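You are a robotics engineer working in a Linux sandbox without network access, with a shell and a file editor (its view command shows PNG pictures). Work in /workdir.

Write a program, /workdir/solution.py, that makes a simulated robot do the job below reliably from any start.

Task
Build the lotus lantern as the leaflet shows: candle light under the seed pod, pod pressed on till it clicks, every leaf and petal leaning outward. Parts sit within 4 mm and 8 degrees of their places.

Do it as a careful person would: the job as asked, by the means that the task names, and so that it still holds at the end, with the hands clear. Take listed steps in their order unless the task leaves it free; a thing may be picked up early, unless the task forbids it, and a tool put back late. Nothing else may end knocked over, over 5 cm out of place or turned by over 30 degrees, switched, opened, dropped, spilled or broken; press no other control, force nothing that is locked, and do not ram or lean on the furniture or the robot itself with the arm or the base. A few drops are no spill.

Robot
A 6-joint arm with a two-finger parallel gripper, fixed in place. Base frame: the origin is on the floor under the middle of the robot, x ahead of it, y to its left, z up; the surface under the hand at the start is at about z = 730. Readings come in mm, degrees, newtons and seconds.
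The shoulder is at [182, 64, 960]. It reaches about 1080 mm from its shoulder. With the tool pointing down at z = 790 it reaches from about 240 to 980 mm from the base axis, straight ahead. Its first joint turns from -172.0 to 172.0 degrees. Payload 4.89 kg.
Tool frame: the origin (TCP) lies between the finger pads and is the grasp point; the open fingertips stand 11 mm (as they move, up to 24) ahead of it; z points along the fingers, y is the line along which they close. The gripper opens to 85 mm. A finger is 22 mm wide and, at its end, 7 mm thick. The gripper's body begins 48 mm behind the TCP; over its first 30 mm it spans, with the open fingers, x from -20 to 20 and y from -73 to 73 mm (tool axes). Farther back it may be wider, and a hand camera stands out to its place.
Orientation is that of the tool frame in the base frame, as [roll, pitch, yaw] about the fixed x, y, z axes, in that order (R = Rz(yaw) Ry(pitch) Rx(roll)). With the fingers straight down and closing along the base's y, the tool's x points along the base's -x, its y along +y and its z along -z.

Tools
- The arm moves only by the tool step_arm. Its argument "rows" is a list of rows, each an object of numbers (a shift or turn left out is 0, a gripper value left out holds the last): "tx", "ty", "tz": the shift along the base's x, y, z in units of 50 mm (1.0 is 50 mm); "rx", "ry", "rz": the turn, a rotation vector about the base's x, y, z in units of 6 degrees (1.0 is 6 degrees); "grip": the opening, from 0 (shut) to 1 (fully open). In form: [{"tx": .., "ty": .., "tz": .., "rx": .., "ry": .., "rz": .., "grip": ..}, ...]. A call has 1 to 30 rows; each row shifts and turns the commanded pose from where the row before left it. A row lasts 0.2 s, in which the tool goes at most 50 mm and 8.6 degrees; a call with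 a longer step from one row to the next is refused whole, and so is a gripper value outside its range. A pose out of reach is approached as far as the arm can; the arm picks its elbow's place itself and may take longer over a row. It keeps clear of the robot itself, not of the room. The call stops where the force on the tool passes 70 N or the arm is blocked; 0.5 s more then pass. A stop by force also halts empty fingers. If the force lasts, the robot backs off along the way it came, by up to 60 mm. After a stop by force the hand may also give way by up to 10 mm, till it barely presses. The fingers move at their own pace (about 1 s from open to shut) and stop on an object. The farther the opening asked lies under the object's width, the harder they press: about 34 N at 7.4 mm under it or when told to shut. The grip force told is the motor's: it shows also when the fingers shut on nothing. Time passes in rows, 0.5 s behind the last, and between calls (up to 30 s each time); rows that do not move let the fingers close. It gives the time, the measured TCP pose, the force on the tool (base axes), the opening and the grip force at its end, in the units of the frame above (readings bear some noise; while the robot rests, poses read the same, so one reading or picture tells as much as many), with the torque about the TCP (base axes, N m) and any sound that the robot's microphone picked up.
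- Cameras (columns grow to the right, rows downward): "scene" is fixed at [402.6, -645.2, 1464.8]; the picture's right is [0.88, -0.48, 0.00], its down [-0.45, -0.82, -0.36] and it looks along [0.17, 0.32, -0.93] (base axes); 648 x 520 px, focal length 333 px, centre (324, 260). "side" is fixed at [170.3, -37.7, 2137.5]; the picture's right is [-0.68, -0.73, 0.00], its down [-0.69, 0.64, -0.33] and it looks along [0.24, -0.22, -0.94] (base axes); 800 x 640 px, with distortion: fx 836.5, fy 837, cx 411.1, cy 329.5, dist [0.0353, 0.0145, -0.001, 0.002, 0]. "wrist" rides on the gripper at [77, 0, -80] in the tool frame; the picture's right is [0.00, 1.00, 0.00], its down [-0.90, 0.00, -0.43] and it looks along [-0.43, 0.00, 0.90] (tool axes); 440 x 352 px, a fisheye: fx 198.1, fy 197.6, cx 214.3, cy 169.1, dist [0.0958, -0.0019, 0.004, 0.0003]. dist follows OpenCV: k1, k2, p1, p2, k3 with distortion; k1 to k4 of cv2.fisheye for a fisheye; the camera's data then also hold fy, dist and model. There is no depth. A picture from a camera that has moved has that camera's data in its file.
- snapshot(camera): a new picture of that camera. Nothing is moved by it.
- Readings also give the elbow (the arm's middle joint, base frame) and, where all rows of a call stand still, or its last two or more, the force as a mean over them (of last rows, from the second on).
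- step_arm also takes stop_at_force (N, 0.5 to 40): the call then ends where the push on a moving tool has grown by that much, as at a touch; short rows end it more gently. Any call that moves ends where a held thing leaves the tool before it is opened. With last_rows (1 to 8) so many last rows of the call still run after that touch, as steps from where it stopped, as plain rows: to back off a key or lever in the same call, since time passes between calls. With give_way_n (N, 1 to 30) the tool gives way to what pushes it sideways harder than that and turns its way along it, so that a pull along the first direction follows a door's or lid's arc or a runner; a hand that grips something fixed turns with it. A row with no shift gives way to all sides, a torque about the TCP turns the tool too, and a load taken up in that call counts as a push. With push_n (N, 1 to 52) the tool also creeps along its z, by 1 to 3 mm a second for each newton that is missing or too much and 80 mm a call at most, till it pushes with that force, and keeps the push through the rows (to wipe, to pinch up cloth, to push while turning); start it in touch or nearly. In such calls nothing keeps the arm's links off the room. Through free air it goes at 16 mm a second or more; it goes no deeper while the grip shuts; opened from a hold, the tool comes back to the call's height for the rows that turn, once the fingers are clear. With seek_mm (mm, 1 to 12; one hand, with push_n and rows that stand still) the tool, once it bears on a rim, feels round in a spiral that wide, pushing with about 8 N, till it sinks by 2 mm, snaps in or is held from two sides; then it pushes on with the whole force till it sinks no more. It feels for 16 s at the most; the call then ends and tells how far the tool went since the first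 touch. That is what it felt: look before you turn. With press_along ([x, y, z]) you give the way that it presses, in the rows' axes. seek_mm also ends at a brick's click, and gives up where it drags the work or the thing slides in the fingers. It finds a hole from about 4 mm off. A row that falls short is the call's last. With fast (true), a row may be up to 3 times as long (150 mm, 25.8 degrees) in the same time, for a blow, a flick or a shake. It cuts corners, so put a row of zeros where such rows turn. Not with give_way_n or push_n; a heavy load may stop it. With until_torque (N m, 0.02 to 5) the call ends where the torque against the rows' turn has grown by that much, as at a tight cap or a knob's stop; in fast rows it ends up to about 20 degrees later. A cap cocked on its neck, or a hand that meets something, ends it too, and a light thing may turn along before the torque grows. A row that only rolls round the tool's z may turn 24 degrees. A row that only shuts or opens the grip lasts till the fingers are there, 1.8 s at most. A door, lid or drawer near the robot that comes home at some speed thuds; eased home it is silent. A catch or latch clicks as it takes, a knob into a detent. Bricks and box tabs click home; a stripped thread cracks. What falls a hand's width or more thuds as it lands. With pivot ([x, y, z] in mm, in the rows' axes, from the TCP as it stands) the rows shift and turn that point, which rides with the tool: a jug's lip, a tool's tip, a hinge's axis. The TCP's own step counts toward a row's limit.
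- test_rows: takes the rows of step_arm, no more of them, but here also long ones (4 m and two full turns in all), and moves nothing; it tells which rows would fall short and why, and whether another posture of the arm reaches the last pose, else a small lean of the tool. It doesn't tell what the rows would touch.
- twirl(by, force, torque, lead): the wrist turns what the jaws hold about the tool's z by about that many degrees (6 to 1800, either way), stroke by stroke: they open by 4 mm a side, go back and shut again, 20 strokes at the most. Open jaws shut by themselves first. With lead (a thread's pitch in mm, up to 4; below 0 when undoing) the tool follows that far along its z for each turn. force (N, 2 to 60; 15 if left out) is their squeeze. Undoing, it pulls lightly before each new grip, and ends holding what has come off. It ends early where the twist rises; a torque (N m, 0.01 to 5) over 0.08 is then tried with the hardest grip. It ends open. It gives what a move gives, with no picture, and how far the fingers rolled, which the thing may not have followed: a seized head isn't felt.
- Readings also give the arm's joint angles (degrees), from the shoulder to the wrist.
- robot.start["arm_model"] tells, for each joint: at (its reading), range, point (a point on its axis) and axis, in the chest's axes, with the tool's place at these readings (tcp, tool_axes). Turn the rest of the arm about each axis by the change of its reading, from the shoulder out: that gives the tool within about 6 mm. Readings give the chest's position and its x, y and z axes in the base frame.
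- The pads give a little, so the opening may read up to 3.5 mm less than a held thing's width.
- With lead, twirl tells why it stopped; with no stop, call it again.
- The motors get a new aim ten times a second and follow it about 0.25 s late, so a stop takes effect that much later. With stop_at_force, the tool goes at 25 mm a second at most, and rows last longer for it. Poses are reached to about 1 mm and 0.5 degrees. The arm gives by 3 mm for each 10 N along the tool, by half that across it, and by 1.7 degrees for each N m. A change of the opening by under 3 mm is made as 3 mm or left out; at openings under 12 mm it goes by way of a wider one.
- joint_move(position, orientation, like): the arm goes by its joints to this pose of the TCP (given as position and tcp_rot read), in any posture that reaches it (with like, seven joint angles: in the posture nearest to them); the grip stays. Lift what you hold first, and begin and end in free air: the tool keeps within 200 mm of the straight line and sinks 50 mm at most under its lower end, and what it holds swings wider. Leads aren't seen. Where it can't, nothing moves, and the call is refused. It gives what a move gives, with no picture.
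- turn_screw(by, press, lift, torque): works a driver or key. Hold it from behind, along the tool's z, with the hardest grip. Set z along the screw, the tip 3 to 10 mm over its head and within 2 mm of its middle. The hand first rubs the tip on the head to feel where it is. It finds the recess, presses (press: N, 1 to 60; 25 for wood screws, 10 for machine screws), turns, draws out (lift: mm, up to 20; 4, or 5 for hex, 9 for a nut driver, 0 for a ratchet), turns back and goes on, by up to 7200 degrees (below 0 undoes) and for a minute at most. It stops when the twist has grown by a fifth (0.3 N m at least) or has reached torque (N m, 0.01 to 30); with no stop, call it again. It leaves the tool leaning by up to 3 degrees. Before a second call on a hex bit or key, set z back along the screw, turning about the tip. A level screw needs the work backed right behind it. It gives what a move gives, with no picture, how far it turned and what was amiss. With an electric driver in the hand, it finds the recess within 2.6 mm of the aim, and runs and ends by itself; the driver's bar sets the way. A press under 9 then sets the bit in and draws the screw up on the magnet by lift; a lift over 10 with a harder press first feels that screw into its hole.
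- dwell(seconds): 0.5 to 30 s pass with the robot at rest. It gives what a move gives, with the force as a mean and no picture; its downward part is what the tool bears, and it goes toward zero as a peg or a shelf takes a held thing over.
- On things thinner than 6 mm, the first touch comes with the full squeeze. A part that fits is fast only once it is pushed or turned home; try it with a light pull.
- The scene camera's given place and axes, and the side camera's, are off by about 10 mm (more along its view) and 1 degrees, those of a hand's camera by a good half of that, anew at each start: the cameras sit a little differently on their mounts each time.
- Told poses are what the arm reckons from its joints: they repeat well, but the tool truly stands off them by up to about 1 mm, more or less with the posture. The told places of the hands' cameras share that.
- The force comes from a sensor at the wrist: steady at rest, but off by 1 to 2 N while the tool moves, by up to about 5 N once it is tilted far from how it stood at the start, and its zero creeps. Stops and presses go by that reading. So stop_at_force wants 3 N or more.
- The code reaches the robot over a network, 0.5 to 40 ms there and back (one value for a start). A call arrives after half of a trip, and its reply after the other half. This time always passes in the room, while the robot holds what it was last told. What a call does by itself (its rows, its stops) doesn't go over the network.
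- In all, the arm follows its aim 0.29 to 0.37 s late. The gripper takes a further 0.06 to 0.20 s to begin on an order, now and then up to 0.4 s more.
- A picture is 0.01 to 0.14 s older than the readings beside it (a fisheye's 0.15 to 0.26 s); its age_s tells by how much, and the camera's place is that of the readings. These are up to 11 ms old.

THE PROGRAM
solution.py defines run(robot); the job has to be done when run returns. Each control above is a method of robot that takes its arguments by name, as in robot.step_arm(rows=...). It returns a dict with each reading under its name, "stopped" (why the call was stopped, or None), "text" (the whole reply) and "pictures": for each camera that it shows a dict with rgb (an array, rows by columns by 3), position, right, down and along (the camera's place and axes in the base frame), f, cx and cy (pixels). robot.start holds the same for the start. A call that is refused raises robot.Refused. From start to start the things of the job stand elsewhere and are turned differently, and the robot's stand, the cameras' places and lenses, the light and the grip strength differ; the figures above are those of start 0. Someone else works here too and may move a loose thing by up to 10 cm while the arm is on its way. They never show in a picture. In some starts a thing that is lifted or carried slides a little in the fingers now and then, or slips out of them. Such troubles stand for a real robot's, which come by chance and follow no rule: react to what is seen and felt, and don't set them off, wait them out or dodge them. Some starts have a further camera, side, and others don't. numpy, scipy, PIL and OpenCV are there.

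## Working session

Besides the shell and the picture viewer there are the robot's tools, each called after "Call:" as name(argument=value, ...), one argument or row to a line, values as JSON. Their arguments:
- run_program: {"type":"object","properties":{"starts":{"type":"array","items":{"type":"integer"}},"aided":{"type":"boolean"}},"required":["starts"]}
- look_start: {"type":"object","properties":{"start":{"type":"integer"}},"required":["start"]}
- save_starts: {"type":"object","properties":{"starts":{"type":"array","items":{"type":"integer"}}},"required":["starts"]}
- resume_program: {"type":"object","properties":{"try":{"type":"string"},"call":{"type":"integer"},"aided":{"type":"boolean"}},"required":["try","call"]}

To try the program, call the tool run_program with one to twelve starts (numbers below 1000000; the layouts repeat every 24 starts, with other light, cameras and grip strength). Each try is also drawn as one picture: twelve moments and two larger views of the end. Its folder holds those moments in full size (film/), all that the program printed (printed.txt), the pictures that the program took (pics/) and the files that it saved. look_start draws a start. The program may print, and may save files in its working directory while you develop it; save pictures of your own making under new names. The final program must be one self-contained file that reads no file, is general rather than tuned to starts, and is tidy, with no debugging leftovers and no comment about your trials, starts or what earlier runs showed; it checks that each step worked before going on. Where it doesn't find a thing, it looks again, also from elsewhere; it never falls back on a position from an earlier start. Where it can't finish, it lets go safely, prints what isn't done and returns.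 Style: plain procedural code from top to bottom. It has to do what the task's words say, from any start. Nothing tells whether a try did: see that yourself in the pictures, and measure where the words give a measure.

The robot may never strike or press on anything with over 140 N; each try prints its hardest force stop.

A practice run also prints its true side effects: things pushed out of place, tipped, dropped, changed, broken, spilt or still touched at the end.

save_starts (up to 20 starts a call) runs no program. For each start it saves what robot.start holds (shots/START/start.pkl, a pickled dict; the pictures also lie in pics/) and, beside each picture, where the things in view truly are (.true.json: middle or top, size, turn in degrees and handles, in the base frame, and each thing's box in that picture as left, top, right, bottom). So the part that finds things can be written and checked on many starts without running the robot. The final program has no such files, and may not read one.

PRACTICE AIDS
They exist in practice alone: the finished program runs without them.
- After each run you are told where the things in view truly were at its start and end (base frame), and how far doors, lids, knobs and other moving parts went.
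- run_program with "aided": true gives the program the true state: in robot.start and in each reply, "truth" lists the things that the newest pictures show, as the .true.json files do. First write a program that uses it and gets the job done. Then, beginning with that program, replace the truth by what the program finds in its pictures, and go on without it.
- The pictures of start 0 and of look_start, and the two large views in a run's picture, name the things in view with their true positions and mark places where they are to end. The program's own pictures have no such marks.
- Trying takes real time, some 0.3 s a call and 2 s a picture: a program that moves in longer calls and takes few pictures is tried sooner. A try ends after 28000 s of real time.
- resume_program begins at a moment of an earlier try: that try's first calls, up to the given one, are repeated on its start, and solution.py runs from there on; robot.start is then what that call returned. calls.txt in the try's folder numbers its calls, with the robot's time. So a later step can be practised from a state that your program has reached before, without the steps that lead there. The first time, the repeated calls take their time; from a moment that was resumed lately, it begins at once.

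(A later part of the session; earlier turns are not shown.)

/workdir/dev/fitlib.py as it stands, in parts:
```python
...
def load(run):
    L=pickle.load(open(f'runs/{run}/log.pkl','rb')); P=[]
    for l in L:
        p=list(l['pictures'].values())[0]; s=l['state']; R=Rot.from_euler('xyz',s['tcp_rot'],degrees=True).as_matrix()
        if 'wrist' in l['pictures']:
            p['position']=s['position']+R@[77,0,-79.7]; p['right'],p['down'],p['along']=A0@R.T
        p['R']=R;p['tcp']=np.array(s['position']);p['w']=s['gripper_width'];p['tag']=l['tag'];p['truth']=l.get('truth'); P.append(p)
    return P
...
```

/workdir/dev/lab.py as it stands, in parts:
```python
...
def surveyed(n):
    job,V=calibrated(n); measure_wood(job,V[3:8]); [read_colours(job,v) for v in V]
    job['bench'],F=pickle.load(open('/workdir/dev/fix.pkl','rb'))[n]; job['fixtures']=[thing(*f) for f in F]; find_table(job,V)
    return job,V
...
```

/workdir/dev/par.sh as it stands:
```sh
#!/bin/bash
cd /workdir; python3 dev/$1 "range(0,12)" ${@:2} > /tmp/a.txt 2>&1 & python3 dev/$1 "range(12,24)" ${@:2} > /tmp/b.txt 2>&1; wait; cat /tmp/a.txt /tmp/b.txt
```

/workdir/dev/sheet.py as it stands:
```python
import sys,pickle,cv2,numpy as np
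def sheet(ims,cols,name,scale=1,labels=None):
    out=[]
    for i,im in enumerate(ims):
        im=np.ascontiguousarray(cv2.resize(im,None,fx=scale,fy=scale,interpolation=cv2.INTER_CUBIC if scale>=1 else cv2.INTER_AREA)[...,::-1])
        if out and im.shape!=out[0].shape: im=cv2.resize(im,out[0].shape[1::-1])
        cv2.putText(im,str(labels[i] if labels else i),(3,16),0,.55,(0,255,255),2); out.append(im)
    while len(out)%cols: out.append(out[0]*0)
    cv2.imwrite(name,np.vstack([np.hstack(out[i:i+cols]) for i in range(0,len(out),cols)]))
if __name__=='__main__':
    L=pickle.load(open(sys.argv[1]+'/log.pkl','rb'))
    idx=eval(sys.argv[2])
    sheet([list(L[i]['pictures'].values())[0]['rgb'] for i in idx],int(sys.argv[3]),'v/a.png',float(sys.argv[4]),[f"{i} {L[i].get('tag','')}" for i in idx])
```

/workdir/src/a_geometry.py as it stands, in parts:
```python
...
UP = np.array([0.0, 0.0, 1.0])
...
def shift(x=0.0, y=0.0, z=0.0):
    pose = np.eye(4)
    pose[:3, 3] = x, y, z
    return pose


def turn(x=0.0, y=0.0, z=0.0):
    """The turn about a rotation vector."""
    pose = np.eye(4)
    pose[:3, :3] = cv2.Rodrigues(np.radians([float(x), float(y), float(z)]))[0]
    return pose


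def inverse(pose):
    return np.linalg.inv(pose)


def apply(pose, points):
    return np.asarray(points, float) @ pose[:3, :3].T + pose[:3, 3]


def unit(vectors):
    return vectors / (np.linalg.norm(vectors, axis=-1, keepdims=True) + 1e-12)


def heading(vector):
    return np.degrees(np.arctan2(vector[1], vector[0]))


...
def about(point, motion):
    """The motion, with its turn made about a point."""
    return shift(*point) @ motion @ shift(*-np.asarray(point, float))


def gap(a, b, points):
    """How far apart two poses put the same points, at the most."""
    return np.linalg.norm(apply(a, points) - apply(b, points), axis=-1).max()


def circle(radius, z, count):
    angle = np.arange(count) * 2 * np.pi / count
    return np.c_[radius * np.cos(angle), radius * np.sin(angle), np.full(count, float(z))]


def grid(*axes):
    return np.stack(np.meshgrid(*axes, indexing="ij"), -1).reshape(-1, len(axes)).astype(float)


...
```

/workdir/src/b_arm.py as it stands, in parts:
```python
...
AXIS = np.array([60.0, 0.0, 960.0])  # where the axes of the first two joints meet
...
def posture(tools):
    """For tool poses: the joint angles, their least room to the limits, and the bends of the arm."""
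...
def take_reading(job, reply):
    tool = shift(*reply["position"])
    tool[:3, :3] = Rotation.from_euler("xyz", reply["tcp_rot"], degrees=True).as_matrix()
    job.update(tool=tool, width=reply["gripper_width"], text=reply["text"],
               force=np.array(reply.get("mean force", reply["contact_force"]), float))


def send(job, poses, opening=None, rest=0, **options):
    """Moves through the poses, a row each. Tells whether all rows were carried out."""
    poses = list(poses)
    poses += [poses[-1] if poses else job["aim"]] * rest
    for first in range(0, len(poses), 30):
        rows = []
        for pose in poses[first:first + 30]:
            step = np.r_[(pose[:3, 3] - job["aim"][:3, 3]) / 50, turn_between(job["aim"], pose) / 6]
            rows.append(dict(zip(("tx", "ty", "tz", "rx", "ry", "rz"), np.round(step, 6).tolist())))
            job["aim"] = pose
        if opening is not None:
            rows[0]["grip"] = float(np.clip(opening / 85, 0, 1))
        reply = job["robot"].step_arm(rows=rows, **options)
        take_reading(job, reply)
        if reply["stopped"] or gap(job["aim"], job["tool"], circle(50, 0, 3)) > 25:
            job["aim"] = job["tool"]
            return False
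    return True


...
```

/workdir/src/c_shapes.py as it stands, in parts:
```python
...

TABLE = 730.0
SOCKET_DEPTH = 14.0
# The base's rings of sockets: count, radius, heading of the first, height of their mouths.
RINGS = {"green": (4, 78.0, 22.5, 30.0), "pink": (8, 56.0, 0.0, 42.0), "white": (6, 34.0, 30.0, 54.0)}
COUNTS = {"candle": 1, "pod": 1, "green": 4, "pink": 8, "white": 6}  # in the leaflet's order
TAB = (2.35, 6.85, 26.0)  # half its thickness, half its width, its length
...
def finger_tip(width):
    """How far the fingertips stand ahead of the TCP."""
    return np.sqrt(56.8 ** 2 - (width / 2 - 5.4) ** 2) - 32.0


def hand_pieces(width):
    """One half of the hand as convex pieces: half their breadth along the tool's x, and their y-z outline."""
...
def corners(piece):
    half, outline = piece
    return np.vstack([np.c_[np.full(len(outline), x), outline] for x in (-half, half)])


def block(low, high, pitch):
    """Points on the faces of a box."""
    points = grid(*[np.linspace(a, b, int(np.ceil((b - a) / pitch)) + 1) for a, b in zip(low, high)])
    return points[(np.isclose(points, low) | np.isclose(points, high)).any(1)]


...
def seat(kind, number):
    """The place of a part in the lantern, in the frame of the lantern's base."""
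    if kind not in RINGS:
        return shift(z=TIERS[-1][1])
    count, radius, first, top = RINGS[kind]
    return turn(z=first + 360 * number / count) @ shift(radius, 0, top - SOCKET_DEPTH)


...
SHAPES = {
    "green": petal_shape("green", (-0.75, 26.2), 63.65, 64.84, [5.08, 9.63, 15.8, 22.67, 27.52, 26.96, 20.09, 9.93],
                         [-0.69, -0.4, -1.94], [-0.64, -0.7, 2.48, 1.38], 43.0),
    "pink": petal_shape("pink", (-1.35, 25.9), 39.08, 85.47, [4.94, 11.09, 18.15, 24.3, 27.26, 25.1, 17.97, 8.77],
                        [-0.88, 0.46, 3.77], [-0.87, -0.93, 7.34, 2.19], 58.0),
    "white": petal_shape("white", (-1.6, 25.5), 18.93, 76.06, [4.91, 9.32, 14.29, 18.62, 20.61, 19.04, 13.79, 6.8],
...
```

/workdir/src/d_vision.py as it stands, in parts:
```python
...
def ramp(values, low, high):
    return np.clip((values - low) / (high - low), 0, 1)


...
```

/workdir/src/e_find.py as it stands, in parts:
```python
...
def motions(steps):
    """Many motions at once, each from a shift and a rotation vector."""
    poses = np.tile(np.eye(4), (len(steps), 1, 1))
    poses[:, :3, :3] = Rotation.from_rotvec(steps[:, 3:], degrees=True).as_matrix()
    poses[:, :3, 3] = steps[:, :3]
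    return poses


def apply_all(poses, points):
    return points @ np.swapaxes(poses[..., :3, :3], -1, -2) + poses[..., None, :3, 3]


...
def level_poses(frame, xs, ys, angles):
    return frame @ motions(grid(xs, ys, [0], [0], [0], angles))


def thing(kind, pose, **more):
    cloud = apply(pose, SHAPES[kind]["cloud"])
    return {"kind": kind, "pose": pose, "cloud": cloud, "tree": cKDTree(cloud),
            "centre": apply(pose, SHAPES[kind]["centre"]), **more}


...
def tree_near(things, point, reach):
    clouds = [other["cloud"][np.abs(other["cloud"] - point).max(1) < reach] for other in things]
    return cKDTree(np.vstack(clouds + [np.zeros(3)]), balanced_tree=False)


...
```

```bash
cd /workdir && cat > src/f_plan.py <<'E'


# ---------------------------------------------------------------- keeping clear

CAMERA_BALLS = np.array([(82.0, 0.0, -92.0), (50.0, 0.0, -105.0)])
ROOM = 4.0  # the least angle to keep from a joint's limit


def hand_gap(tool, width, cloud):
    """How near the hand comes to the points; its upper parts are taken as a little larger than they are."""
    points = (cloud - tool[:3, 3]) @ tool[:3, :3]
    points = points[(points[:, 2] < finger_tip(width) + 15) & (np.abs(points[:, 1]) < 90)]
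    least = min(np.linalg.norm(points - ball, axis=1).min(initial=49) - 34 for ball in CAMERA_BALLS)
    across, flat = np.abs(points[:, 0]), np.c_[np.abs(points[:, 1]), points[:, 2]]
    for (half, outline), extra in zip(hand_pieces(width), (0, 1, 2, 3, 4)):
        near = (across < half + 15) & (np.abs(flat - outline.mean(0)) < np.ptp(outline, axis=0) / 2 + 18).all(1)
        if near.any():
            normals = unit(np.roll(outline, -1, 0) - outline)[:, ::-1] * (-1, 1)
            beside = (flat[near] @ normals.T - (outline * normals).sum(1)).max(1)
            least = min(least, np.maximum(beside, across[near] - half).min() - extra)
    return least


def hand_height(tools, width):
    """How high the hand's lowest point is above the bench."""
    pieces = [corners(piece) for piece in hand_pieces(width)]
    pieces = [np.vstack([piece, piece * (1, -1, 1)]) for piece in pieces] + [CAMERA_BALLS]
    return np.min([apply_all(tools, piece)[..., 2].min(-1) - extra
                   for piece, extra in zip(pieces, (0, 2, 4, 5, 6, 36))], axis=0) - TABLE


def arm_room(job, tools):
    """The arm's room at tool poses: to its joints' limits in degrees, or to the bench and tall things in mm."""
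    _, room, bends = posture(tools)
    links = np.concatenate([bends, apply_all(tools, np.array([(0.0, 0.0, -170.0)]))], -2)
    spots = np.concatenate([links[..., 1:, :] + share * (links[..., :-1, :] - links[..., 1:, :]) for share in (0, .2, .5)], -2)
    away = np.minimum(job["tall"].query(spots, distance_upper_bound=110)[0], spots[..., 2] - TABLE - 25)
    return np.minimum(room, away.min(-1) - 68)


def everything(job):
    return job["fixtures"] + [thing("base", job["base"])] + job["parts"]


def note_tall_things(job):
    """What the arm has to pass over or round. The other kit's place, in front of its leaflet, counts as taken."""
    theirs = apply(job["fixtures"][1]["pose"], block((-400, -110, 0), (0, 110, 240), 20.0))
    cloud = np.vstack([each["cloud"][::5] for each in everything(job)] + [theirs])
    job["tall"] = cKDTree(cloud[cloud[:, 2] > TABLE + 25])


def cloud_near(things, point, reach):
    cloud = np.vstack([each["cloud"] for each in things] + [np.zeros((0, 3))])
    return cloud[np.linalg.norm(cloud - point, axis=1) < reach]


def lantern(job, places):
    """Parts as they sit in the lantern, for (kind, number) of their places."""
    return [thing(kind, job["base"] @ seat(kind, number) @ turn(y=SAG * (kind in RINGS)), seat=number)
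            for kind, number in places]


def lying_on(part, others):
    """Those of the others that the part would meet if it were lifted."""
    tree = cKDTree(part["cloud"][:, :2])
    above = []
    for other in others:
        apart, nearest = tree.query(other["cloud"][:, :2], distance_upper_bound=2.0)
        close = np.isfinite(apart)
        if np.sum(other["cloud"][close, 2] > part["cloud"][nearest[close], 2] + 1) > max(4, 0.5 * close.sum()):
            above.append(other)
    return above


# ---------------------------------------------------------------- choosing a grip

def possible_grips(kind):
    """Poses of the tool in a part's frame, with how poor each is. Petals are held rim to rim, where they are widest."""
    shape = SHAPES[kind]
    if kind in RINGS:
        choices = grid(np.arange(-70, 91, 8), [0, 180], [0, -9, 9, -18, 18], [0, -3, 3, -6, 6], [1.2, 2.3, 3.5, 5, 7])
    else:
        choices = grid(np.arange(-165, 181, 15), [0, 180], [0], [0, -5, 5], [6, 10, 15])
    tilt, side, roll, offset, depth = choices.T
    naught = np.zeros((len(choices), 1))
    ahead = finger_tip(shape["width"]) - depth - np.abs(np.sin(np.radians(roll))) * shape["width"] / 2
    grips = (shift(*shape["grip"]) @ motions(naught + np.outer(180 - tilt, np.eye(6)[4]))
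             @ motions(np.outer(roll, np.eye(6)[3])) @ motions(np.c_[offset, naught, -ahead, naught, naught, side]))
    hold = np.minimum(depth, 10 - np.abs(offset))
    return grips, 5 / hold + 1 / depth + 0.03 * np.abs(offset) + (roll / 11) ** 2 + 0.4 * (side > 0)


def grip_costs(job, tools, width):
    """How awkward tool poses are for the arm; infinite where they can't be taken."""
    costs = np.full(tools.shape[:-2], np.inf)
    lean = np.degrees(np.arccos(np.clip(-tools[..., 2, 2], -1, 1)))
    fit = lean < 62
    fit[fit] = hand_height(tools[fit], width) > 0.3
    room = arm_room(job, tools[fit])
    costs[fit] = np.where(room > ROOM, (lean[fit] / 45) ** 3 + 1.5 * ramp(room, 20, ROOM), np.inf)
    return costs


def best_opening(tool, width, cloud, spares):
    """The opening that leaves the fingers the most room between a part and what is around it, and that room."""
    rooms = [min(hand_gap(tool, width + spare, cloud), spare * 0.65) for spare in spares]
    return width + spares[np.argmax(rooms)], max(rooms)


def crowding(room):
    return 3 * ramp(room, 6, 0.8) ** 2 if room > 0.8 else np.inf


def choose_grip(job, part, goals, around):
    """The best way to take a part and set it down at one of the goal poses, or None."""
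    kind, pose = part["kind"], part["pose"]
    width, (grips, poor) = SHAPES[kind]["width"], GRIPS[kind]
    around = [each for each in around if each is not part]
    if lying_on(part, [each for each in around if each["kind"] in COUNTS]):
        return None
    poses = pose[None]
    if kind not in RINGS:
        spins = np.arange(0, 360, 15) if abs(pose[2, 2]) > 0.95 else [heading(pose[2])]
        poses = level_poses(pose, [0], [0], spins)
    takes = poses[:, None] @ grips
    take_costs = grip_costs(job, takes, width) + poor
    usable = np.isfinite(take_costs).any(0)
    grips, tools = grips[usable], (takes[:, usable], np.array(goals)[:, None] @ grips[usable])
    way = np.linalg.norm(np.array(goals)[:, :3, 3] - part["centre"], axis=1)
    costs = take_costs[:, usable], grip_costs(job, tools[1], width) + way[:, None] / 250
    openings, clouds = ({}, {}), {}
    while usable.any() and sum(map(len, openings)) < 1500:
        totals = costs[0].min(0) + costs[1].min(0)
        grip = totals.argmin()
        if np.isinf(totals[grip]):
            break
        ends = [(cost[:, grip].argmin(), grip) for cost in costs]
        if ends[0] in openings[0] and ends[1] in openings[1]:
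            return {"part": part, "take": tools[0][ends[0]], "opening": openings[0][ends[0]], "held": inverse(grips[grip]),
                    "goal": ends[1][0], "release": openings[1][ends[1]], "cost": totals[grip]}
        end = int(ends[0] in openings[0])
        tool, key = tools[end][ends[end]], (end, ends[end][0] * end)
        if key not in clouds:
            clouds[key] = cloud_near(around, tool[:3, 3], 200)
        opening, room = width, hand_gap(tool, width, clouds[key])
        if room > 0.8:
            opening, spare = best_opening(tool, width, clouds[key], (4.0, 8.0) if end else (5.0, 8.0, 14.0))
            room = min(room, spare, hand_gap(shift(z=20) @ tool, width, clouds[key]))
        openings[end][ends[end]] = opening
        costs[end][ends[end]] += crowding(room)
    return None


def bare_places(job, part, count):
    """Free spots on the bench near a part, well within reach and away from the lantern."""
    cells = job["bare"].data[::3]
    cells = cells[job["bare"].query_ball_point(cells, 70, return_length=True) > 215]
    others = cKDTree(np.vstack([each["cloud"][::3, :2] for each in everything(job) if each is not part]))
    room, reach = others.query(cells[:, :2])[0], np.linalg.norm(cells[:, :2] - AXIS[:2], axis=1)
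    costs = np.linalg.norm(cells - part["centre"], axis=1) + 12 * np.maximum(90 - room, 0) + 6 * np.maximum(np.abs(reach - 590) - 150, 0)
    costs[(room < 60) | (np.linalg.norm(cells - job["base"][:3, 3], axis=1) < 230)] = np.inf
    places = []
    while len(places) < count and np.isfinite(costs).any():
        places.append(np.r_[cells[costs.argmin(), :2], TABLE])
        costs[np.linalg.norm(cells - places[-1], axis=1) < 80] = np.inf
    return places


def resting_poses(kind, places, attitude):
    """Poses in which a part rests at the places, turned every way."""
    shape = SHAPES[kind]
    lowest = apply(attitude, shape["cloud"])[:, 2].min()
    attitude = shift(*-apply(attitude, shape["centre"])[:2], -lowest) @ attitude
    return [pose @ attitude for place in places for pose in level_poses(shift(*place), [0], [0], np.arange(0, 360, 45))]


GRIPS = {kind: possible_grips(kind) for kind in COUNTS}
E
sed -i 's/motions(naught + np.outer/motions(np.outer/' src/f_plan.py
sed -i 's/^SOCKET_DEPTH = 14.0/SOCKET_DEPTH = 14.0\nSAG = 3.0  # how far a petal tips outward in its socket/' src/c_shapes.py
cat >> dev/lab.py <<'E'
def world(n):
    f=f'/workdir/dev/world{n}.pkl'
    if not os.path.exists(f):
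        job,V=surveyed(n); job.pop('start'); pickle.dump(job,open(f,'wb'))
    job=pickle.load(open(f,'rb')); job['fixtures']=[thing(t['kind'],t['pose']) for t in job['fixtures']]
    job['parts']=[thing(k,pose if k in RINGS else shift(*apply(pose,SHAPES[k]['centre'])[:2],730),merit=s) for k,pose,s,q in pickle.load(open(f'/workdir/dev/parts{n}.pkl','rb'))[0]]
    note_tall_things(job); return job
def describe(job,p):
    c=apply(inverse(job['bench']),p['centre']); return '%s(%d,%d,z%d r%d roll%d)'%(p['kind'],*c,np.hypot(*(p['centre']-AXIS)[:2]),np.degrees(np.arcsin(p['pose'][2,1])))
E
cat > dev/t20.py <<'E'
from lab import *
for n in eval(sys.argv[1]):
    job=world(n); t=time.time(); log=[]; costs=[]
    for kind in COUNTS:
        while True:
            loose=[p for p in job['parts'] if p['kind']==kind and 'seat' not in p]
            if not loose: break
            free=[k for k in range(COUNTS[kind]) if not any(p['kind']==kind and p.get('seat')==k for p in job['parts'])]
            goals=[job['base']@seat(kind,k) for k in free] if kind in RINGS else level_poses(job['base']@seat(kind,0),[0],[0],np.arange(0,360,30))
            plan=None
            for p in sorted(loose,key=lambda p:np.linalg.norm(p['centre']-job['base'][:3,3])):
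                plan=choose_grip(job,p,goals,everything(job))
                if plan: break
            if plan: p=plan['part']; k=free[plan['goal']] if kind in RINGS else 0; costs.append(round(float(plan['cost']),1))
            else:
                p=loose[0]; k=free[0]; pl=choose_grip(job,p,resting_poses(kind,bare_places(job,p,2),SHAPES[kind]['rest']),everything(job))
                alone=choose_grip(job,p,resting_poses(kind,bare_places(job,p,2),SHAPES[kind]['rest']),everything(job)[:6])
                log.append(('REGRASP ' if pl else 'BLOCKED ' if alone else 'NOGRIP ')+describe(job,p))
            job['parts']=[q for q in job['parts'] if q is not p]+lantern(job,[(kind,k)]); note_tall_things(job)
    print(n,'t%.0f'%(time.time()-t),costs,'\n    ',log)
E
dev/par.sh t20.py
```

```text
0 t10 [1.8, 2.1, 1.8, 7.6, 3.0, 3.5, 1.5, 6.6, 2.0, 5.3, 7.1, 6.5, 3.0] 
     ['NOGRIP pink(-112,123,z8 r502 roll1)', 'BLOCKED pink(-65,158,z23 r533 roll-25)', 'NOGRIP white(93,-357,z5 r954 roll2)', 'BLOCKED white(134,-21,z6 r787 roll2)', 'BLOCKED white(-237,-101,z6 r544 roll-1)', 'REGRASP white(-167,-67,z7 r564 roll6)', 'NOGRIP white(97,-24,z13 r755 roll-31)']
1 t19 [2.9, 2.0, 2.2, 3.0, 8.9, 8.4, 2.0, 2.0, 4.5, 8.0, 11.9, 7.5] 
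     ['BLOCKED green(85,-337,z17 r935 roll16)', 'NOGRIP pink(122,135,z10 r727 roll-15)', 'NOGRIP pink(-79,135,z11 r534 roll-18)', 'NOGRIP pink(111,229,z18 r697 roll2)', 'REGRASP pink(-266,160,z8 r351 roll0)', 'REGRASP white(120,-56,z5 r795 roll1)', 'BLOCKED white(161,64,z5 r785 roll1)', 'REGRASP white(42,-352,z7 r916 roll0)']
2 t15 [2.1, 1.8, 1.9, 4.8, 2.7, 11.8, 2.8, 4.3, 7.5, 1.7, 4.5, 4.0] 
     ['NOGRIP green(24,-361,z13 r1052 roll0)', 'BLOCKED pink(-68,117,z20 r678 roll22)', 'REGRASP pink(-314,307,z9 r377 roll0)', 'NOGRIP pink(141,205,z12 r843 roll15)', 'NOGRIP pink(230,347,z9 r906 roll0)', 'NOGRIP white(-88,-406,z5 r1017 roll0)', 'BLOCKED white(140,73,z6 r885 roll0)', 'BLOCKED white(59,-98,z13 r900 roll2)']
3 t32 [2.5, 2.0, 1.8, 1.9, 6.6, 2.0, 3.4, 5.4, 6.9, 9.0, 4.6, 8.1, 4.9, 5.6] 
     ['REGRASP green(-34,-389,z13 r938 roll0)', 'NOGRIP green(233,-280,z13 r1041 roll0)', 'NOGRIP pink(-79,191,z21 r525 roll-1)', 'NOGRIP white(22,-126,z6 r779 roll1)', 'BLOCKED white(148,93,z6 r773 roll1)', 'NOGRIP white(102,-364,z6 r1003 roll0)']
4 t61 [1.6, 2.0, 1.9, 7.2, 3.3, 8.0, 7.0, 4.3, 4.6, 4.6, 6.7, 6.7, 1.6, 10.2] 
     ['NOGRIP green(228,-309,z13 r1025 roll0)', 'NOGRIP pink(-78,178,z19 r511 roll-5)', 'REGRASP pink(-15,265,z64 r553 roll0)', 'NOGRIP white(120,-335,z5 r961 roll1)', 'BLOCKED white(-223,-83,z6 r543 roll0)', 'NOGRIP white(-192,-53,z6 r541 roll0)']
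5 t37 [2.8, 2.2, 2.5, 3.0, 1.5, 2.1, 9.1, 6.2, 7.2, 8.5] 
     ['REGRASP green(122,-278,z36 r968 roll0)', 'REGRASP green(-18,-397,z13 r940 roll0)', 'NOGRIP green(-54,-275,z23 r828 roll17)', 'BLOCKED pink(129,-19,z8 r853 roll0)', 'NOGRIP pink(-58,210,z20 r614 roll0)', 'NOGRIP white(69,-393,z5 r1000 roll-1)', 'REGRASP white(-150,-96,z6 r641 roll2)', 'REGRASP white(158,-64,z6 r896 roll1)', 'REGRASP white(-82,-348,z5 r860 roll1)', 'NOGRIP white(137,119,z6 r822 roll2)']
6 t18 [2.5, 2.0, 1.8, 2.0, 2.7, 7.1, 1.8, 2.0, 7.1, 7.0, 6.2, 8.7] 
     ['BLOCKED green(-15,-392,z14 r905 roll17)', 'BLOCKED pink(88,135,z12 r723 roll6)', 'BLOCKED pink(-166,-70,z8 r574 roll0)', 'BLOCKED white(134,-26,z6 r814 roll-1)', 'NOGRIP white(-109,-112,z6 r644 roll1)', 'NOGRIP white(35,-111,z7 r763 roll0)', 'NOGRIP white(114,-158,z23 r855 roll21)', 'REGRASP white(-52,-371,z7 r865 roll0)']
7 t27 [2.5, 2.1, 1.8, 11.4, 4.3, 3.0, 1.6, 8.5, 9.3] 
     ['NOGRIP green(215,-292,z13 r1044 roll0)', 'BLOCKED pink(119,48,z15 r788 roll0)', 'BLOCKED pink(-147,-37,z9 r601 roll0)', 'NOGRIP pink(0,191,z19 r629 roll6)', 'REGRASP pink(64,295,z13 r676 roll-15)', 'NOGRIP pink(-73,247,z22 r545 roll-16)', 'REGRASP pink(248,248,z9 r864 roll0)', 'BLOCKED white(111,-75,z7 r835 roll-2)', 'REGRASP white(-205,-361,z5 r815 roll-1)', 'NOGRIP white(38,-162,z23 r824 roll21)', 'NOGRIP white(-10,-155,z24 r781 roll-21)']
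8 t17 [2.7, 2.1, 1.9, 5.9, 5.2, 2.0, 4.8, 2.2, 7.0, 7.1, 10.7, 5.5] 
     ['REGRASP green(70,-411,z13 r1017 roll0)', 'NOGRIP green(237,-293,z12 r1050 roll0)', 'REGRASP pink(-224,340,z9 r347 roll-1)', 'REGRASP pink(-72,213,z22 r523 roll-13)', 'BLOCKED white(132,-140,z9 r873 roll-14)', 'BLOCKED white(147,-9,z5 r815 roll0)', 'BLOCKED white(-157,37,z7 r535 roll-2)', 'NOGRIP white(-163,-159,z8 r674 roll19)']
9 t59 [2.5, 2.4, 2.8, 2.9, 3.5, 5.9, 6.6, 4.5, 4.5, 7.4] 
     ['REGRASP green(-31,-384,z13 r925 roll0)', 'REGRASP green(152,-251,z14 r966 roll-8)', 'NOGRIP green(85,-385,z12 r1004 roll-1)', 'REGRASP pink(-237,255,z9 r389 roll0)', 'NOGRIP pink(-14,191,z19 r621 roll-1)', 'BLOCKED white(118,52,z6 r788 roll0)', 'NOGRIP white(23,-126,z6 r789 roll-1)', 'NOGRIP white(162,-320,z6 r1017 roll1)', 'REGRASP white(160,-135,z8 r908 roll-2)', 'BLOCKED white(169,-113,z5 r905 roll5)']
10 t28 [2.5, 2.2, 2.0, 3.0, 2.9, 1.8, 2.0, 8.4] 
     ['NOGRIP green(76,-410,z13 r1015 roll0)', 'NOGRIP green(194,-362,z14 r1068 roll0)', 'NOGRIP pink(118,133,z10 r762 roll-15)', 'NOGRIP pink(-6,204,z22 r625 roll-16)', 'NOGRIP pink(-63,326,z8 r556 roll1)', 'NOGRIP pink(-72,211,z22 r559 roll-15)', 'REGRASP pink(-284,176,z9 r368 roll0)', 'BLOCKED white(121,-72,z5 r842 roll-4)', 'BLOCKED white(18,-147,z14 r796 roll-13)', 'NOGRIP white(-216,-231,z5 r690 roll-1)', 'BLOCKED white(131,4,z6 r818 roll3)', 'BLOCKED white(169,36,z6 r841 roll1)']
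11 t13 [1.7, 3.6, 1.8, 6.3, 5.5, 4.7, 5.4, 3.4, 4.3, 1.6, 8.5, 8.9] 
     ['REGRASP green(222,-275,z13 r942 roll0)', 'BLOCKED pink(143,51,z8 r741 roll0)', 'BLOCKED pink(145,-120,z8 r800 roll0)', 'REGRASP pink(-204,109,z8 r390 roll0)', 'REGRASP pink(-123,305,z14 r461 roll18)', 'BLOCKED white(-42,-139,z9 r646 roll-8)', 'BLOCKED white(-184,-36,z6 r471 roll-6)', 'NOGRIP white(171,-153,z8 r838 roll-3)']
12 t26 [1.6, 2.0, 2.2, 2.8, 2.8, 4.2, 3.1, 3.7, 4.2, 8.3, 3.3] 
     ['REGRASP green(0,-297,z18 r886 roll1)', 'BLOCKED pink(-34,142,z13 r612 roll11)', 'NOGRIP pink(98,136,z12 r740 roll-19)', 'NOGRIP pink(40,228,z22 r663 roll-15)', 'BLOCKED white(153,-27,z6 r851 roll0)', 'REGRASP white(160,113,z6 r806 roll0)', 'NOGRIP white(61,-394,z5 r999 roll0)', 'NOGRIP white(-59,-149,z22 r741 roll-20)', 'NOGRIP white(227,-244,z6 r1025 roll0)']
13 t33 [3.4, 2.1, 2.3, 2.7, 1.9, 6.8, 4.6, 5.0, 9.3] 
     ['NOGRIP green(-122,-242,z18 r716 roll18)', 'REGRASP green(121,-307,z18 r942 roll0)', 'NOGRIP pink(-73,134,z10 r568 roll16)', 'NOGRIP pink(-13,170,z19 r620 roll-2)', 'NOGRIP pink(116,135,z10 r753 roll-14)', 'REGRASP pink(-236,251,z8 r389 roll0)', 'NOGRIP pink(57,273,z19 r682 roll-1)', 'REGRASP pink(181,246,z8 r807 roll0)', 'REGRASP white(157,-44,z5 r842 roll-2)', 'NOGRIP white(4,-159,z20 r760 roll-12)', 'NOGRIP white(227,-339,z5 r1046 roll-2)']
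14 t13 [2.6, 2.0, 2.3, 1.7, 6.2, 1.8, 2.1, 5.1, 4.9, 10.4, 5.6] 
     ['REGRASP green(59,-301,z18 r895 roll1)', 'BLOCKED pink(8,127,z13 r647 roll-12)', 'BLOCKED pink(-60,124,z13 r581 roll8)', 'BLOCKED pink(148,51,z9 r801 roll0)', 'REGRASP pink(-295,229,z8 r328 roll-1)', 'NOGRIP white(144,-399,z6 r1023 roll0)', 'BLOCKED white(156,-12,z6 r830 roll5)', 'NOGRIP white(189,-267,z6 r977 roll0)', 'NOGRIP white(94,-335,z6 r943 roll0)']
15 t10 [4.1, 1.9, 5.4, 1.8, 3.3, 1.8, 3.5, 3.6, 6.4, 10.3, 3.6] 
     ['REGRASP green(-211,-227,z13 r620 roll0)', 'NOGRIP pink(-27,113,z15 r566 roll23)', 'REGRASP pink(-61,271,z14 r509 roll-17)', 'NOGRIP pink(240,279,z9 r811 roll0)', 'BLOCKED pink(130,52,z8 r736 roll-5)', 'BLOCKED white(101,-62,z12 r753 roll1)', 'BLOCKED white(121,29,z9 r735 roll4)', 'NOGRIP white(86,-146,z13 r782 roll5)', 'REGRASP white(-231,41,z7 r413 roll-1)']
16 t15 [2.3, 2.0, 4.1, 2.3, 2.9, 2.8, 2.4, 1.7, 2.5, 5.1, 7.1, 7.1] 
     ['NOGRIP green(80,-395,z14 r1009 roll0)', 'REGRASP pink(215,344,z9 r887 roll0)', 'BLOCKED white(160,15,z5 r871 roll0)', 'NOGRIP white(-89,-137,z8 r714 roll-17)', 'REGRASP white(-53,-341,z6 r875 roll1)', 'NOGRIP white(-14,-135,z6 r776 roll-1)', 'NOGRIP white(92,-166,z22 r883 roll-16)', 'NOGRIP white(163,-213,z5 r968 roll1)']
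17 t11 [2.8, 2.1, 1.8, 2.0, 4.1, 3.3, 1.6, 3.7, 2.0, 7.3, 8.9] 
     ['BLOCKED pink(4,136,z12 r590 roll0)', 'REGRASP pink(-145,131,z9 r448 roll-11)', 'REGRASP pink(-282,246,z9 r288 roll-1)', 'REGRASP pink(238,247,z9 r807 roll0)', 'REGRASP white(-155,-80,z6 r549 roll2)', 'NOGRIP white(0,-333,z6 r838 roll-1)', 'BLOCKED white(-153,-21,z6 r515 roll0)', 'NOGRIP white(-198,-139,z6 r561 roll0)', 'NOGRIP white(78,-226,z12 r823 roll-25)']
18 t16 [2.0, 2.0, 7.0, 1.6, 2.1, 7.7, 10.3, 7.4, 8.6, 5.9] 
     ['REGRASP green(0,-309,z18 r890 roll0)', 'REGRASP green(-66,-404,z13 r919 roll0)', 'NOGRIP green(239,-271,z14 r1049 roll1)', 'NOGRIP green(131,-407,z12 r1052 roll1)', 'REGRASP pink(-115,221,z22 r516 roll13)', 'BLOCKED white(43,-144,z9 r815 roll-14)', 'BLOCKED white(96,70,z6 r762 roll1)', 'REGRASP white(-154,-165,z14 r679 roll0)', 'BLOCKED white(-156,-23,z6 r582 roll1)', 'REGRASP white(-203,-6,z6 r535 roll1)']
19 t21 [1.9, 2.4, 2.2, 1.9, 4.0, 3.7, 1.8, 3.2, 5.2, 6.3, 6.5, 7.8] 
     ['NOGRIP green(89,-416,z13 r1064 roll0)', 'BLOCKED pink(-62,133,z12 r638 roll10)', 'REGRASP pink(42,217,z20 r721 roll0)', 'BLOCKED white(144,90,z5 r848 roll0)', 'BLOCKED white(111,-81,z6 r882 roll-1)', 'BLOCKED white(-130,72,z6 r597 roll0)', 'NOGRIP white(-101,-224,z11 r794 roll27)', 'NOGRIP white(57,-87,z16 r838 roll33)']
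20 t19 [1.6, 2.1, 3.4, 2.4, 2.8, 3.3, 4.2, 8.9, 4.7, 4.2] 
     ['NOGRIP pink(59,171,z19 r709 roll6)', 'BLOCKED pink(130,43,z9 r821 roll0)', 'NOGRIP pink(167,209,z9 r804 roll0)', 'NOGRIP pink(-215,193,z10 r444 roll-14)', 'NOGRIP pink(-172,176,z9 r490 roll-6)', 'NOGRIP white(34,-368,z5 r994 roll1)', 'REGRASP white(-165,-51,z6 r626 roll2)', 'REGRASP white(-23,-227,z19 r851 roll-3)', 'REGRASP white(157,-106,z6 r916 roll0)', 'NOGRIP white(173,-337,z5 r1070 roll0)']
21 t44 [2.4, 2.1, 2.4, 2.8, 3.0, 2.9, 10.0, 11.1, 6.6, 5.2, 1.6] 
     ['NOGRIP green(214,-281,z13 r1059 roll1)', 'NOGRIP pink(-70,134,z10 r580 roll-16)', 'REGRASP pink(-296,212,z8 r349 roll0)', 'REGRASP pink(157,255,z10 r748 roll-14)', 'NOGRIP white(-51,-135,z7 r767 roll0)', 'NOGRIP white(158,-182,z6 r951 roll0)', 'BLOCKED white(166,51,z5 r828 roll0)', 'BLOCKED white(-107,-64,z11 r676 roll1)', 'NOGRIP white(-90,-224,z12 r811 roll-20)']
22 t9 [1.7, 2.2, 2.7, 5.2, 1.5, 1.7, 4.1, 3.4, 8.4, 6.3, 8.2, 6.7, 10.3] 
     ['REGRASP green(246,-294,z13 r1001 roll0)', 'REGRASP green(73,-413,z13 r948 roll0)', 'BLOCKED pink(121,49,z13 r733 roll0)', 'NOGRIP pink(163,181,z10 r745 roll16)', 'NOGRIP white(-52,-145,z11 r673 roll-23)', 'BLOCKED white(87,-116,z12 r771 roll2)', 'NOGRIP white(64,-97,z6 r741 roll10)']
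23 t32 [2.6, 2.1, 1.8, 2.3, 4.3, 4.3, 2.0, 3.8, 7.8, 8.6] 
     ['NOGRIP green(201,-297,z14 r1044 roll0)', 'NOGRIP green(138,-396,z14 r1052 roll0)', 'NOGRIP pink(6,230,z21 r679 roll13)', 'NOGRIP pink(66,173,z19 r744 roll5)', 'BLOCKED pink(-146,-43,z8 r614 roll1)', 'REGRASP pink(217,277,z9 r888 roll0)', 'NOGRIP white(25,-413,z6 r981 roll0)', 'REGRASP white(-173,-178,z6 r674 roll0)', 'NOGRIP white(-69,-385,z7 r895 roll9)', 'REGRASP white(-20,-334,z11 r892 roll0)']
```

```bash
cd /workdir && python3 - <<'E'
s=open('src/f_plan.py').read()
a=s.index("def hand_height"); b=s.index("def arm_room")
s=s[:a]+'''def finger_ends(tools, widths):
    """Points on the ends of both fingers, for each tool pose with its opening."""
    spots = grid([-11, 0, 11], [0, 7.5], [0]) + np.stack([0 * widths, widths / 2, finger_tip(widths)], -1)[..., None, :]
    return apply_all(tools, np.concatenate([spots, spots * (1, -1, 1)], -2))


def body_height(tools):
    """How high the hand's body and camera are above the bench."""
    body = np.vstack([grid([-38, 38], [-42, 42], [-63]), grid([-14, 14], [-65, 65], [-28])])
    return np.minimum(apply_all(tools, body)[..., 2].min(-1), apply_all(tools, CAMERA_BALLS)[..., 2].min(-1) - 32) - TABLE


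'''+s[b:]
a=s.index("def possible_grips"); b=s.index("def best_opening")
s=s[:a]+'''def grip_family(point, width, flaw, rolls, skews, offsets, depths):
    """Ways to close on a part at a point: tool poses in the part's frame, the width there, and how poor each is."""
    tilt, side, roll, skew, offset, depth = grid(np.arange(-172, 181, 8), [0, 180], rolls, skews, offsets, depths).T
    naught, axes = np.zeros(len(tilt)), np.eye(6)
    ahead = finger_tip(width) - depth - np.abs(np.sin(np.radians(roll))) * width / 2
    tools = (shift(*point) @ motions(np.outer(180 - tilt, axes[4])) @ motions(np.outer(roll, axes[3]))
             @ motions(np.c_[offset, naught, -ahead, naught, naught, side + skew]))
    hold = np.clip(10 - np.abs(offset), 2.5, depth)
    poor = flaw + 6 / hold + 1 / depth + 0.05 * np.abs(offset) + (roll ** 2 + skew ** 2) * width / 8000 + 0.4 * (side > 0)
    return tools, naught + width, poor


def possible_grips(kind):
    """Grips that are good for fitting a part (petals: rim to rim, where they are widest), and all that will carry it."""
    point, width = SHAPES[kind]["grip"], SHAPES[kind]["width"]
    if kind in RINGS:
        families = [grip_family(point, width, 0, [0, -7, 7], [0], [0, -2.5, 2.5, -4.5, 4.5, -6, 6], [2.5, 3.3, 4.2, 5.5, 7]),
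                    grip_family(point, width, 0.5, np.arange(-24, 25, 8), [0, -18, 18], [0, -7, 7, -14, 14], [1.2, 2.5, 5])]
        families += [grip_family(z * UP, 2 * TAB[1], 0.5, np.arange(-30, 31, 15), [0], [0], [2.5, 4, 6]) for z in (1, 7, 13)]
    else:
        families = [grip_family(point, width, 0, [0], [0], [0, -5, 5], [6, 10, 15])]
    return {"fit": families[0], "carry": [np.concatenate(each) for each in zip(*families)]}


def grip_costs(job, tools, widths, obstacles):
    """How awkward tool poses are for the arm; infinite where they can't be taken or the fingers' ends have no room."""
    costs, widths = np.full(tools.shape[:-2], np.inf), np.broadcast_to(widths, tools.shape[:-2])
    lean = np.degrees(np.arccos(np.clip(-tools[..., 2, 2], -1, 1)))
    fit = lean < 62
    fit[fit] = (finger_ends(tools[fit], widths[fit])[..., 2].min(-1) > TABLE) & (body_height(tools[fit]) > 4)
    for spare, rise in ((0, 0), (4, 0), (4, 6), (4, 12)):
        ends = finger_ends(tools[fit], widths[fit] + spare) + rise * UP
        fit[fit] = np.isinf(obstacles.query(ends, distance_upper_bound=1.9)[0]).all(-1)
    room = arm_room(job, tools[fit])
    costs[fit] = np.where(room > ROOM, (lean[fit] / 45) ** 3 + 1.5 * ramp(room, 20, ROOM), np.inf)
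    return costs


'''+s[b:]
a=s.index("def choose_grip"); b=s.index("def bare_places")
s=s[:a]+'''def choose_grip(job, part, purpose, goals, around):
    """The best way to take a part and set it down at one of the goal poses, or None."""
    kind, poses, goals = part["kind"], part["pose"][None], np.reshape(goals, (-1, 4, 4))
    around = [each for each in around if each is not part]
    if not len(goals) or lying_on(part, [each for each in around if each["kind"] in COUNTS]):
        return None
    if kind not in RINGS:
        spins = np.arange(0, 180, 15) if abs(poses[0, 2, 2]) > 0.95 else [heading(poses[0, 2])]
        poses = level_poses(poses[0], [0], [0], spins)
    grips, widths, poor = GRIPS[kind][purpose]
    takes = poses[:, None] @ grips
    take_costs = grip_costs(job, takes, widths, tree_near(around, part["centre"], 100)) + poor
    usable = np.argsort(take_costs.min(0))[:min(2500, np.isfinite(take_costs).any(0).sum())]
    if not len(usable):
        return None
    grips, widths, tools = grips[usable], widths[usable], (takes[:, usable], goals[:, None] @ grips[usable])
    way = np.linalg.norm(goals[:, :3, 3] - part["centre"], axis=1)[:, None]
    costs = take_costs[:, usable], grip_costs(job, tools[1], widths, tree_near(around, goals[0, :3, 3], 230)) + way / 250
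    openings, clouds = ({}, {}), {}
    while sum(map(len, openings)) < 800:
        totals = costs[0].min(0) + costs[1].min(0)
        grip = totals.argmin()
        if np.isinf(totals[grip]):
            break
        ends = [(cost[:, grip].argmin(), grip) for cost in costs]
        if ends[0] in openings[0] and ends[1] in openings[1]:
            return {"part": part, "take": tools[0][ends[0]], "width": widths[grip], "opening": openings[0][ends[0]],
                    "held": inverse(grips[grip]), "goal": ends[1][0], "cost": totals[grip]}
        end = int(ends[0] in openings[0])
        tool, key = tools[end][ends[end]], (end, ends[end][0] * end)
        if key not in clouds:
            clouds[key] = cloud_near(around, tool[:3, 3], 200)
        opening, room = None, hand_gap(tool, widths[grip], clouds[key])
        if room > 0.8:
            opening, spare = best_opening(tool, widths[grip], clouds[key], (5.0, 9.0, 14.0))
            room = min(room, spare, hand_gap(shift(z=15) @ tool, widths[grip], clouds[key]) + 1)
        openings[end][ends[end]] = opening
        costs[end][ends[end]] += crowding(room)
    return None


'''+s[b:]
s=s.replace('''    return cloud[np.linalg.norm(cloud - point, axis=1) < reach]''','''    away = np.linalg.norm(cloud - point, axis=1)
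    return cloud[(away < reach) & ((away < 110) | (cloud[:, 2] > TABLE + 20))]''')
s=s.replace("return_length=True) > 215","return_length=True) > 170")
open('src/f_plan.py','w').write(s)
E
sed -i 's/^TABLE = 730.0/TABLE = 729.7/' src/c_shapes.py
cat > dev/t20.py <<'E'
from lab import *
for n in eval(sys.argv[1]):
    job=world(n); t=time.time(); log=[]; P=job['parts']; nd=0
    for p in P:
        kind=p['kind']; order=list(COUNTS); fixed=everything(job)[:6]
        built=lantern(job,[(k,i) for k in order[:order.index(kind)] for i in range(COUNTS[k])])
        goals=[job['base']@seat(kind,k) for k in range(COUNTS[kind])] if kind in RINGS else level_poses(job['base']@seat(kind,0),[0],[0],np.arange(0,360,30))
        if choose_grip(job,p,'fit',goals,fixed+built): nd+=1; continue
        pl=bare_places(job,p,2); plan=choose_grip(job,p,'carry',resting_poses(kind,pl,SHAPES[kind]['rest']),fixed)
        log.append('%s%s%.0f'%(kind[0],'T' if plan['width']<20 else 'B',plan['cost']) if plan else 'NO%d '%len(pl)+describe(job,p))
    print(n,'t%.0f'%(time.time()-t),nd,' '.join(log))
E
dev/par.sh t20.py
```

```text
0 t8 14 pT3 pT3 wB7 wB3 wT3 wB13
1 t8 13 pT3 pB8 pT4 pB3 wB4 wT4 wB2
2 t13 11 gT5 pB2 pB2 pB2 pB7 pT5 wB14 wB3 wB3
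3 t10 14 gB2 NO2 green(233,-280,z13 r1041 roll0) pB9 wT3 wT4 wB7
4 t15 15 gB12 pT2 wB10 NO2 white(-192,-53,z6 r541 roll0) wB3
5 t12 10 gB2 gB2 gB9 pB3 pT5 NO2 white(69,-393,z5 r1000 roll-1) wB2 wB3 wT3 wT3
6 t10 13 pT4 pB1 wB3 wT3 NO2 white(35,-111,z7 r763 roll0) wT4 wB2
7 t10 8 gB2 NO2 green(215,-292,z13 r1044 roll0) pB2 pB1 NO2 pink(0,191,z19 r629 roll6) pB3 pB8 pB2 wB3 wB2 wT4 wT5
8 t8 12 gT3 gB20 pB3 pT5 wB6 wB3 wB2 wT4
9 t8 11 gB2 gB6 gB15 pB2 NO2 pink(-14,191,z19 r621 roll-1) wB3 wT3 wT4 wT4
10 t7 8 gB15 NO2 green(194,-362,z14 r1068 roll0) pT3 pB10 pT2 pT4 pB3 wB5 wT4 wT2 wB3 wT4
11 t13 13 gB1 gB4 pB2 pB3 pB3 wB5 wT5
12 t9 10 gT3 pB4 pB9 pT5 pB2 wB3 wT3 NO2 white(61,-394,z5 r999 roll0) wT4 NO2 white(227,-244,z6 r1025 roll0)
13 t8 9 gB8 gT5 pB8 pT3 pB5 pB2 pT2 pT3 wB4 wT3 wB10
14 t11 10 gB4 pT4 pB5 pB2 pB4 wB7 wT4 wB8 wT3 wT6
15 t8 12 pT5 pB4 pT2 wB3 wT4 wB5 wB2 pB3
16 t9 13 gB15 wT4 wB15 wT3 NO2 white(-14,-135,z6 r776 roll-1) NO2 white(92,-166,z22 r883 roll-16) wB10
17 t11 11 pB3 pB5 pB4 pB2 wB2 wT3 wB2 wT2 NO2 white(78,-226,z12 r823 roll-25)
18 t14 10 gT3 gB2 gT4 NO2 green(131,-407,z12 r1052 roll1) pT5 pB2 pB2 wB7 wT4 wT2
19 t7 12 NO2 green(89,-416,z13 r1064 roll0) pB5 pT4 wB3 wB3 wB2 wT5 wB6
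20 t8 10 pT3 pB2 pB12 pT3 pT5 wB7 wB2 wB3 wB4 NO2 white(173,-337,z5 r1070 roll0)
21 t7 11 NO2 green(214,-281,z13 r1059 roll1) pB7 pB3 pB6 wT3 wT5 wT4 wB2 wT5
22 t9 13 gB4 gB2 pB3 pT5 wT6 wB3 wT6
23 t5 11 gB11 NO2 green(138,-396,z14 r1052 roll0) pT4 pT2 pB1 pB2 wB9 wT3 wT4
```

```bash
cd /workdir && python3 - <<'E'
s=open('src/f_plan.py').read()
a=s.index("def best_opening"); b=s.index("def bare_places")
s=s[:a]+'''def way_off(tool):
    """The way up that keeps a part in the middle between the open fingers."""
    return unit(UP - tool[2, 1] * tool[:3, 1])


def crowding(tool, width, own, around):
    """How tight it is for the hand to come, close on a part and lift it (or the reverse), and the best opening for it."""
    room = 6.0
    for rise in (0, 15, 35, 60):
        room = min(room, hand_gap(shift(z=rise) @ tool, width, around))
        if room < 0.8:
            return np.inf, None
    openings = width + np.array([5.0, 9.0, 15.0])
    rooms = [min(hand_gap(tool, opening, around), 1.3 * hand_gap(tool, opening, own)) for opening in openings]
    opening, room = openings[np.argmax(rooms)], min(room, max(rooms))
    for rise in (12, 35):
        lifted = shift(*rise * way_off(tool)) @ tool
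        room = min(room, hand_gap(lifted, opening, around), 1.3 * hand_gap(lifted, opening, own))
    return (4 * ramp(room, 6, 0.8) ** 3 if room > 0.8 else np.inf), opening


def choose_grip(job, part, purpose, goals, around):
    """The best way to take a part that also lets it be set down at one of the goal poses, or None."""
    kind, poses = part["kind"], part["pose"][None]
    around = [each for each in around if each is not part]
    if not len(goals) or lying_on(part, [each for each in around if each["kind"] in COUNTS]):
        return None
    if kind not in RINGS:
        spins = np.arange(0, 180, 15) if abs(poses[0, 2, 2]) > 0.95 else [heading(poses[0, 2])]
        poses = level_poses(poses[0], [0], [0], spins)
    grips, widths, poor = GRIPS[kind][purpose]
    takes = poses[:, None] @ grips
    take_costs = grip_costs(job, takes, widths, tree_near(around, part["centre"], 100)) + poor
    for failed in job["failed"]:
        take_costs += 3 * (np.abs((takes - failed) * (40, 40, 40, 1)).max((-1, -2)) < 10)
    usable = np.argsort(take_costs.min(0))[:min(1500, np.isfinite(take_costs).any(0).sum())]
    if not len(usable):
        return None
    grips, widths, tools = grips[usable], widths[usable], (takes[:, usable], goals[:, None] @ grips[usable])
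    way = np.linalg.norm(goals[:, :3, 3] - part["centre"], axis=1)[:, None]
    costs = (take_costs[:, usable],
             grip_costs(job, tools[1], widths, tree_near(around, goals[0, :3, 3], 230)) + (way - way.min()) / 150)
    openings, clouds = ({}, {}), {}
    while sum(map(len, openings)) < 500:
        totals = costs[0].min(0) + costs[1].min(0)
        grip = totals.argmin()
        if np.isinf(totals[grip]):
            break
        ends = [(cost[:, grip].argmin(), grip) for cost in costs]
        if ends[0] in openings[0] and ends[1] in openings[1]:
            return {"tool": tools[0][ends[0]], "width": widths[grip], "opening": openings[0][ends[0]],
                    "held": inverse(grips[grip]), "purpose": purpose, "cost": totals[grip] + 2 * CHECKED}
        end = int(ends[0] in openings[0])
        tool, key = tools[end][ends[end]], (end, ends[end][0] * end)
        if key not in clouds:
            clouds[key] = apply(tool @ inverse(grips[grip]), SHAPES[kind]["cloud"]), cloud_near(around, tool[:3, 3], 210)
        extra, openings[end][ends[end]] = crowding(tool, widths[grip], *clouds[key])
        costs[end][ends[end]] += extra - CHECKED
        if np.isinf(extra):
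            costs[end][np.abs((tools[end] - tool) * (40, 40, 40, 1)).max((-1, -2)) < 5] += 0.4
    return None


def choose_goal(job, goals):
    """The goal pose at which the part in the hand is best set down, with the opening to let it go, or None."""
    kind, held = job["load"]
    tools, around, best = goals @ inverse(held), everything(job), (np.inf, None)
    costs = grip_costs(job, tools, job["width"], job["tall"])
    costs += np.linalg.norm(goals[:, :3, 3] - job["tool"][:3, 3], axis=1) / 150
    costs += np.abs(posture(tools)[0][:, 5] - posture(job["tool"])[0][5]) / 400
    for number in np.argsort(costs):
        if costs[number] < best[0]:
            clouds = apply(goals[number], SHAPES[kind]["cloud"]), cloud_near(around, tools[number, :3, 3], 210)
            extra, opening = crowding(tools[number], job["width"], *clouds)
            if costs[number] + extra < best[0]:
                best = costs[number] + extra, (number, opening)
    return best[1]


'''+s[b:]
s=s.replace('ROOM = 4.0  # the least angle to keep from a joint\'s limit','ROOM = 4.0  # the least angle to keep from a joint\'s limit\nCHECKED = 0.7  # how much a grip that is known to be free is preferred to one that may be')
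s=s.replace('''    return [pose @ attitude for place in places for pose in level_poses(shift(*place), [0], [0], np.arange(0, 360, 45))]''','''    return np.reshape([level_poses(shift(*place), [0], [0], np.arange(0, 360, 30)) for place in places], (-1, 4, 4)) @ attitude''')
open('src/f_plan.py','w').write(s)

s=open('src/b_arm.py').read()
s=s.replace('''        if reply["stopped"] or gap(job["aim"], job["tool"], circle(50, 0, 3)) > 25:''','''        if reply["stopped"] or "out of reach" in reply["text"] or gap(job["aim"], job["tool"], circle(50, 0, 3)) > 25:''')
s=s.replace('text=reply["text"],','text=reply.get("text", ""),')
open('src/b_arm.py','w').write(s)
E
cat > dev/t21.py <<'E'
from lab import *
job=world(2); order=list(COUNTS)
for kind in RINGS:
  built=lantern(job,[(k,i) for k in order[:order.index(kind)] for i in range(COUNTS[k])])
  for xy in ((-260,0),(-260,-300),(-250,280)):
    c=apply(job['bench'],xy+(0,)); h=heading(c-AXIS); print(kind,xy,'r',np.hypot(*(c-AXIS)[:2]).round())
    for pose in about(c,turn(z=h))@resting_poses(kind,[c],SHAPES[kind]['rest'])[::2]:
        p=thing(kind,pose); row=[]
        for k in range(COUNTS[kind]):
            job['parts']=built+lantern(job,[(kind,i) for i in range(COUNTS[kind]) if i!=k]); note_tall_things(job)
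            pl=choose_grip(job,p,'fit',(job['base']@seat(kind,k))[None],everything(job))
            if pl: g=inverse(pl['held']); row.append('%4.1f t%3d%s'%(pl['cost'],np.degrees(np.arctan2(g[0,2],-g[2,2])),'T' if g[0,0]>0 else ' '))
            else: row.append('   --     ')
        print('   yaw %4d'%((heading(pose[:3,0])-h+180)%360-180),*row)
    if kind=='green': break
E
time python3 dev/t21.py
```

```text
green (-260, 0) r 593.0Traceback (most recent call last):
  File "/workdir/dev/t21.py", line 11, in <module>
    pl=choose_grip(job,p,'fit',(job['base']@seat(kind,k))[None],everything(job))
  File "/workdir/src/f_plan.py", line 154, in choose_grip
    for failed in job["failed"]:
                  ~~~^^^^^^^^^^
KeyError: 'failed'

real	0m0.672s
user	0m0.583s
sys	0m0.059s
```

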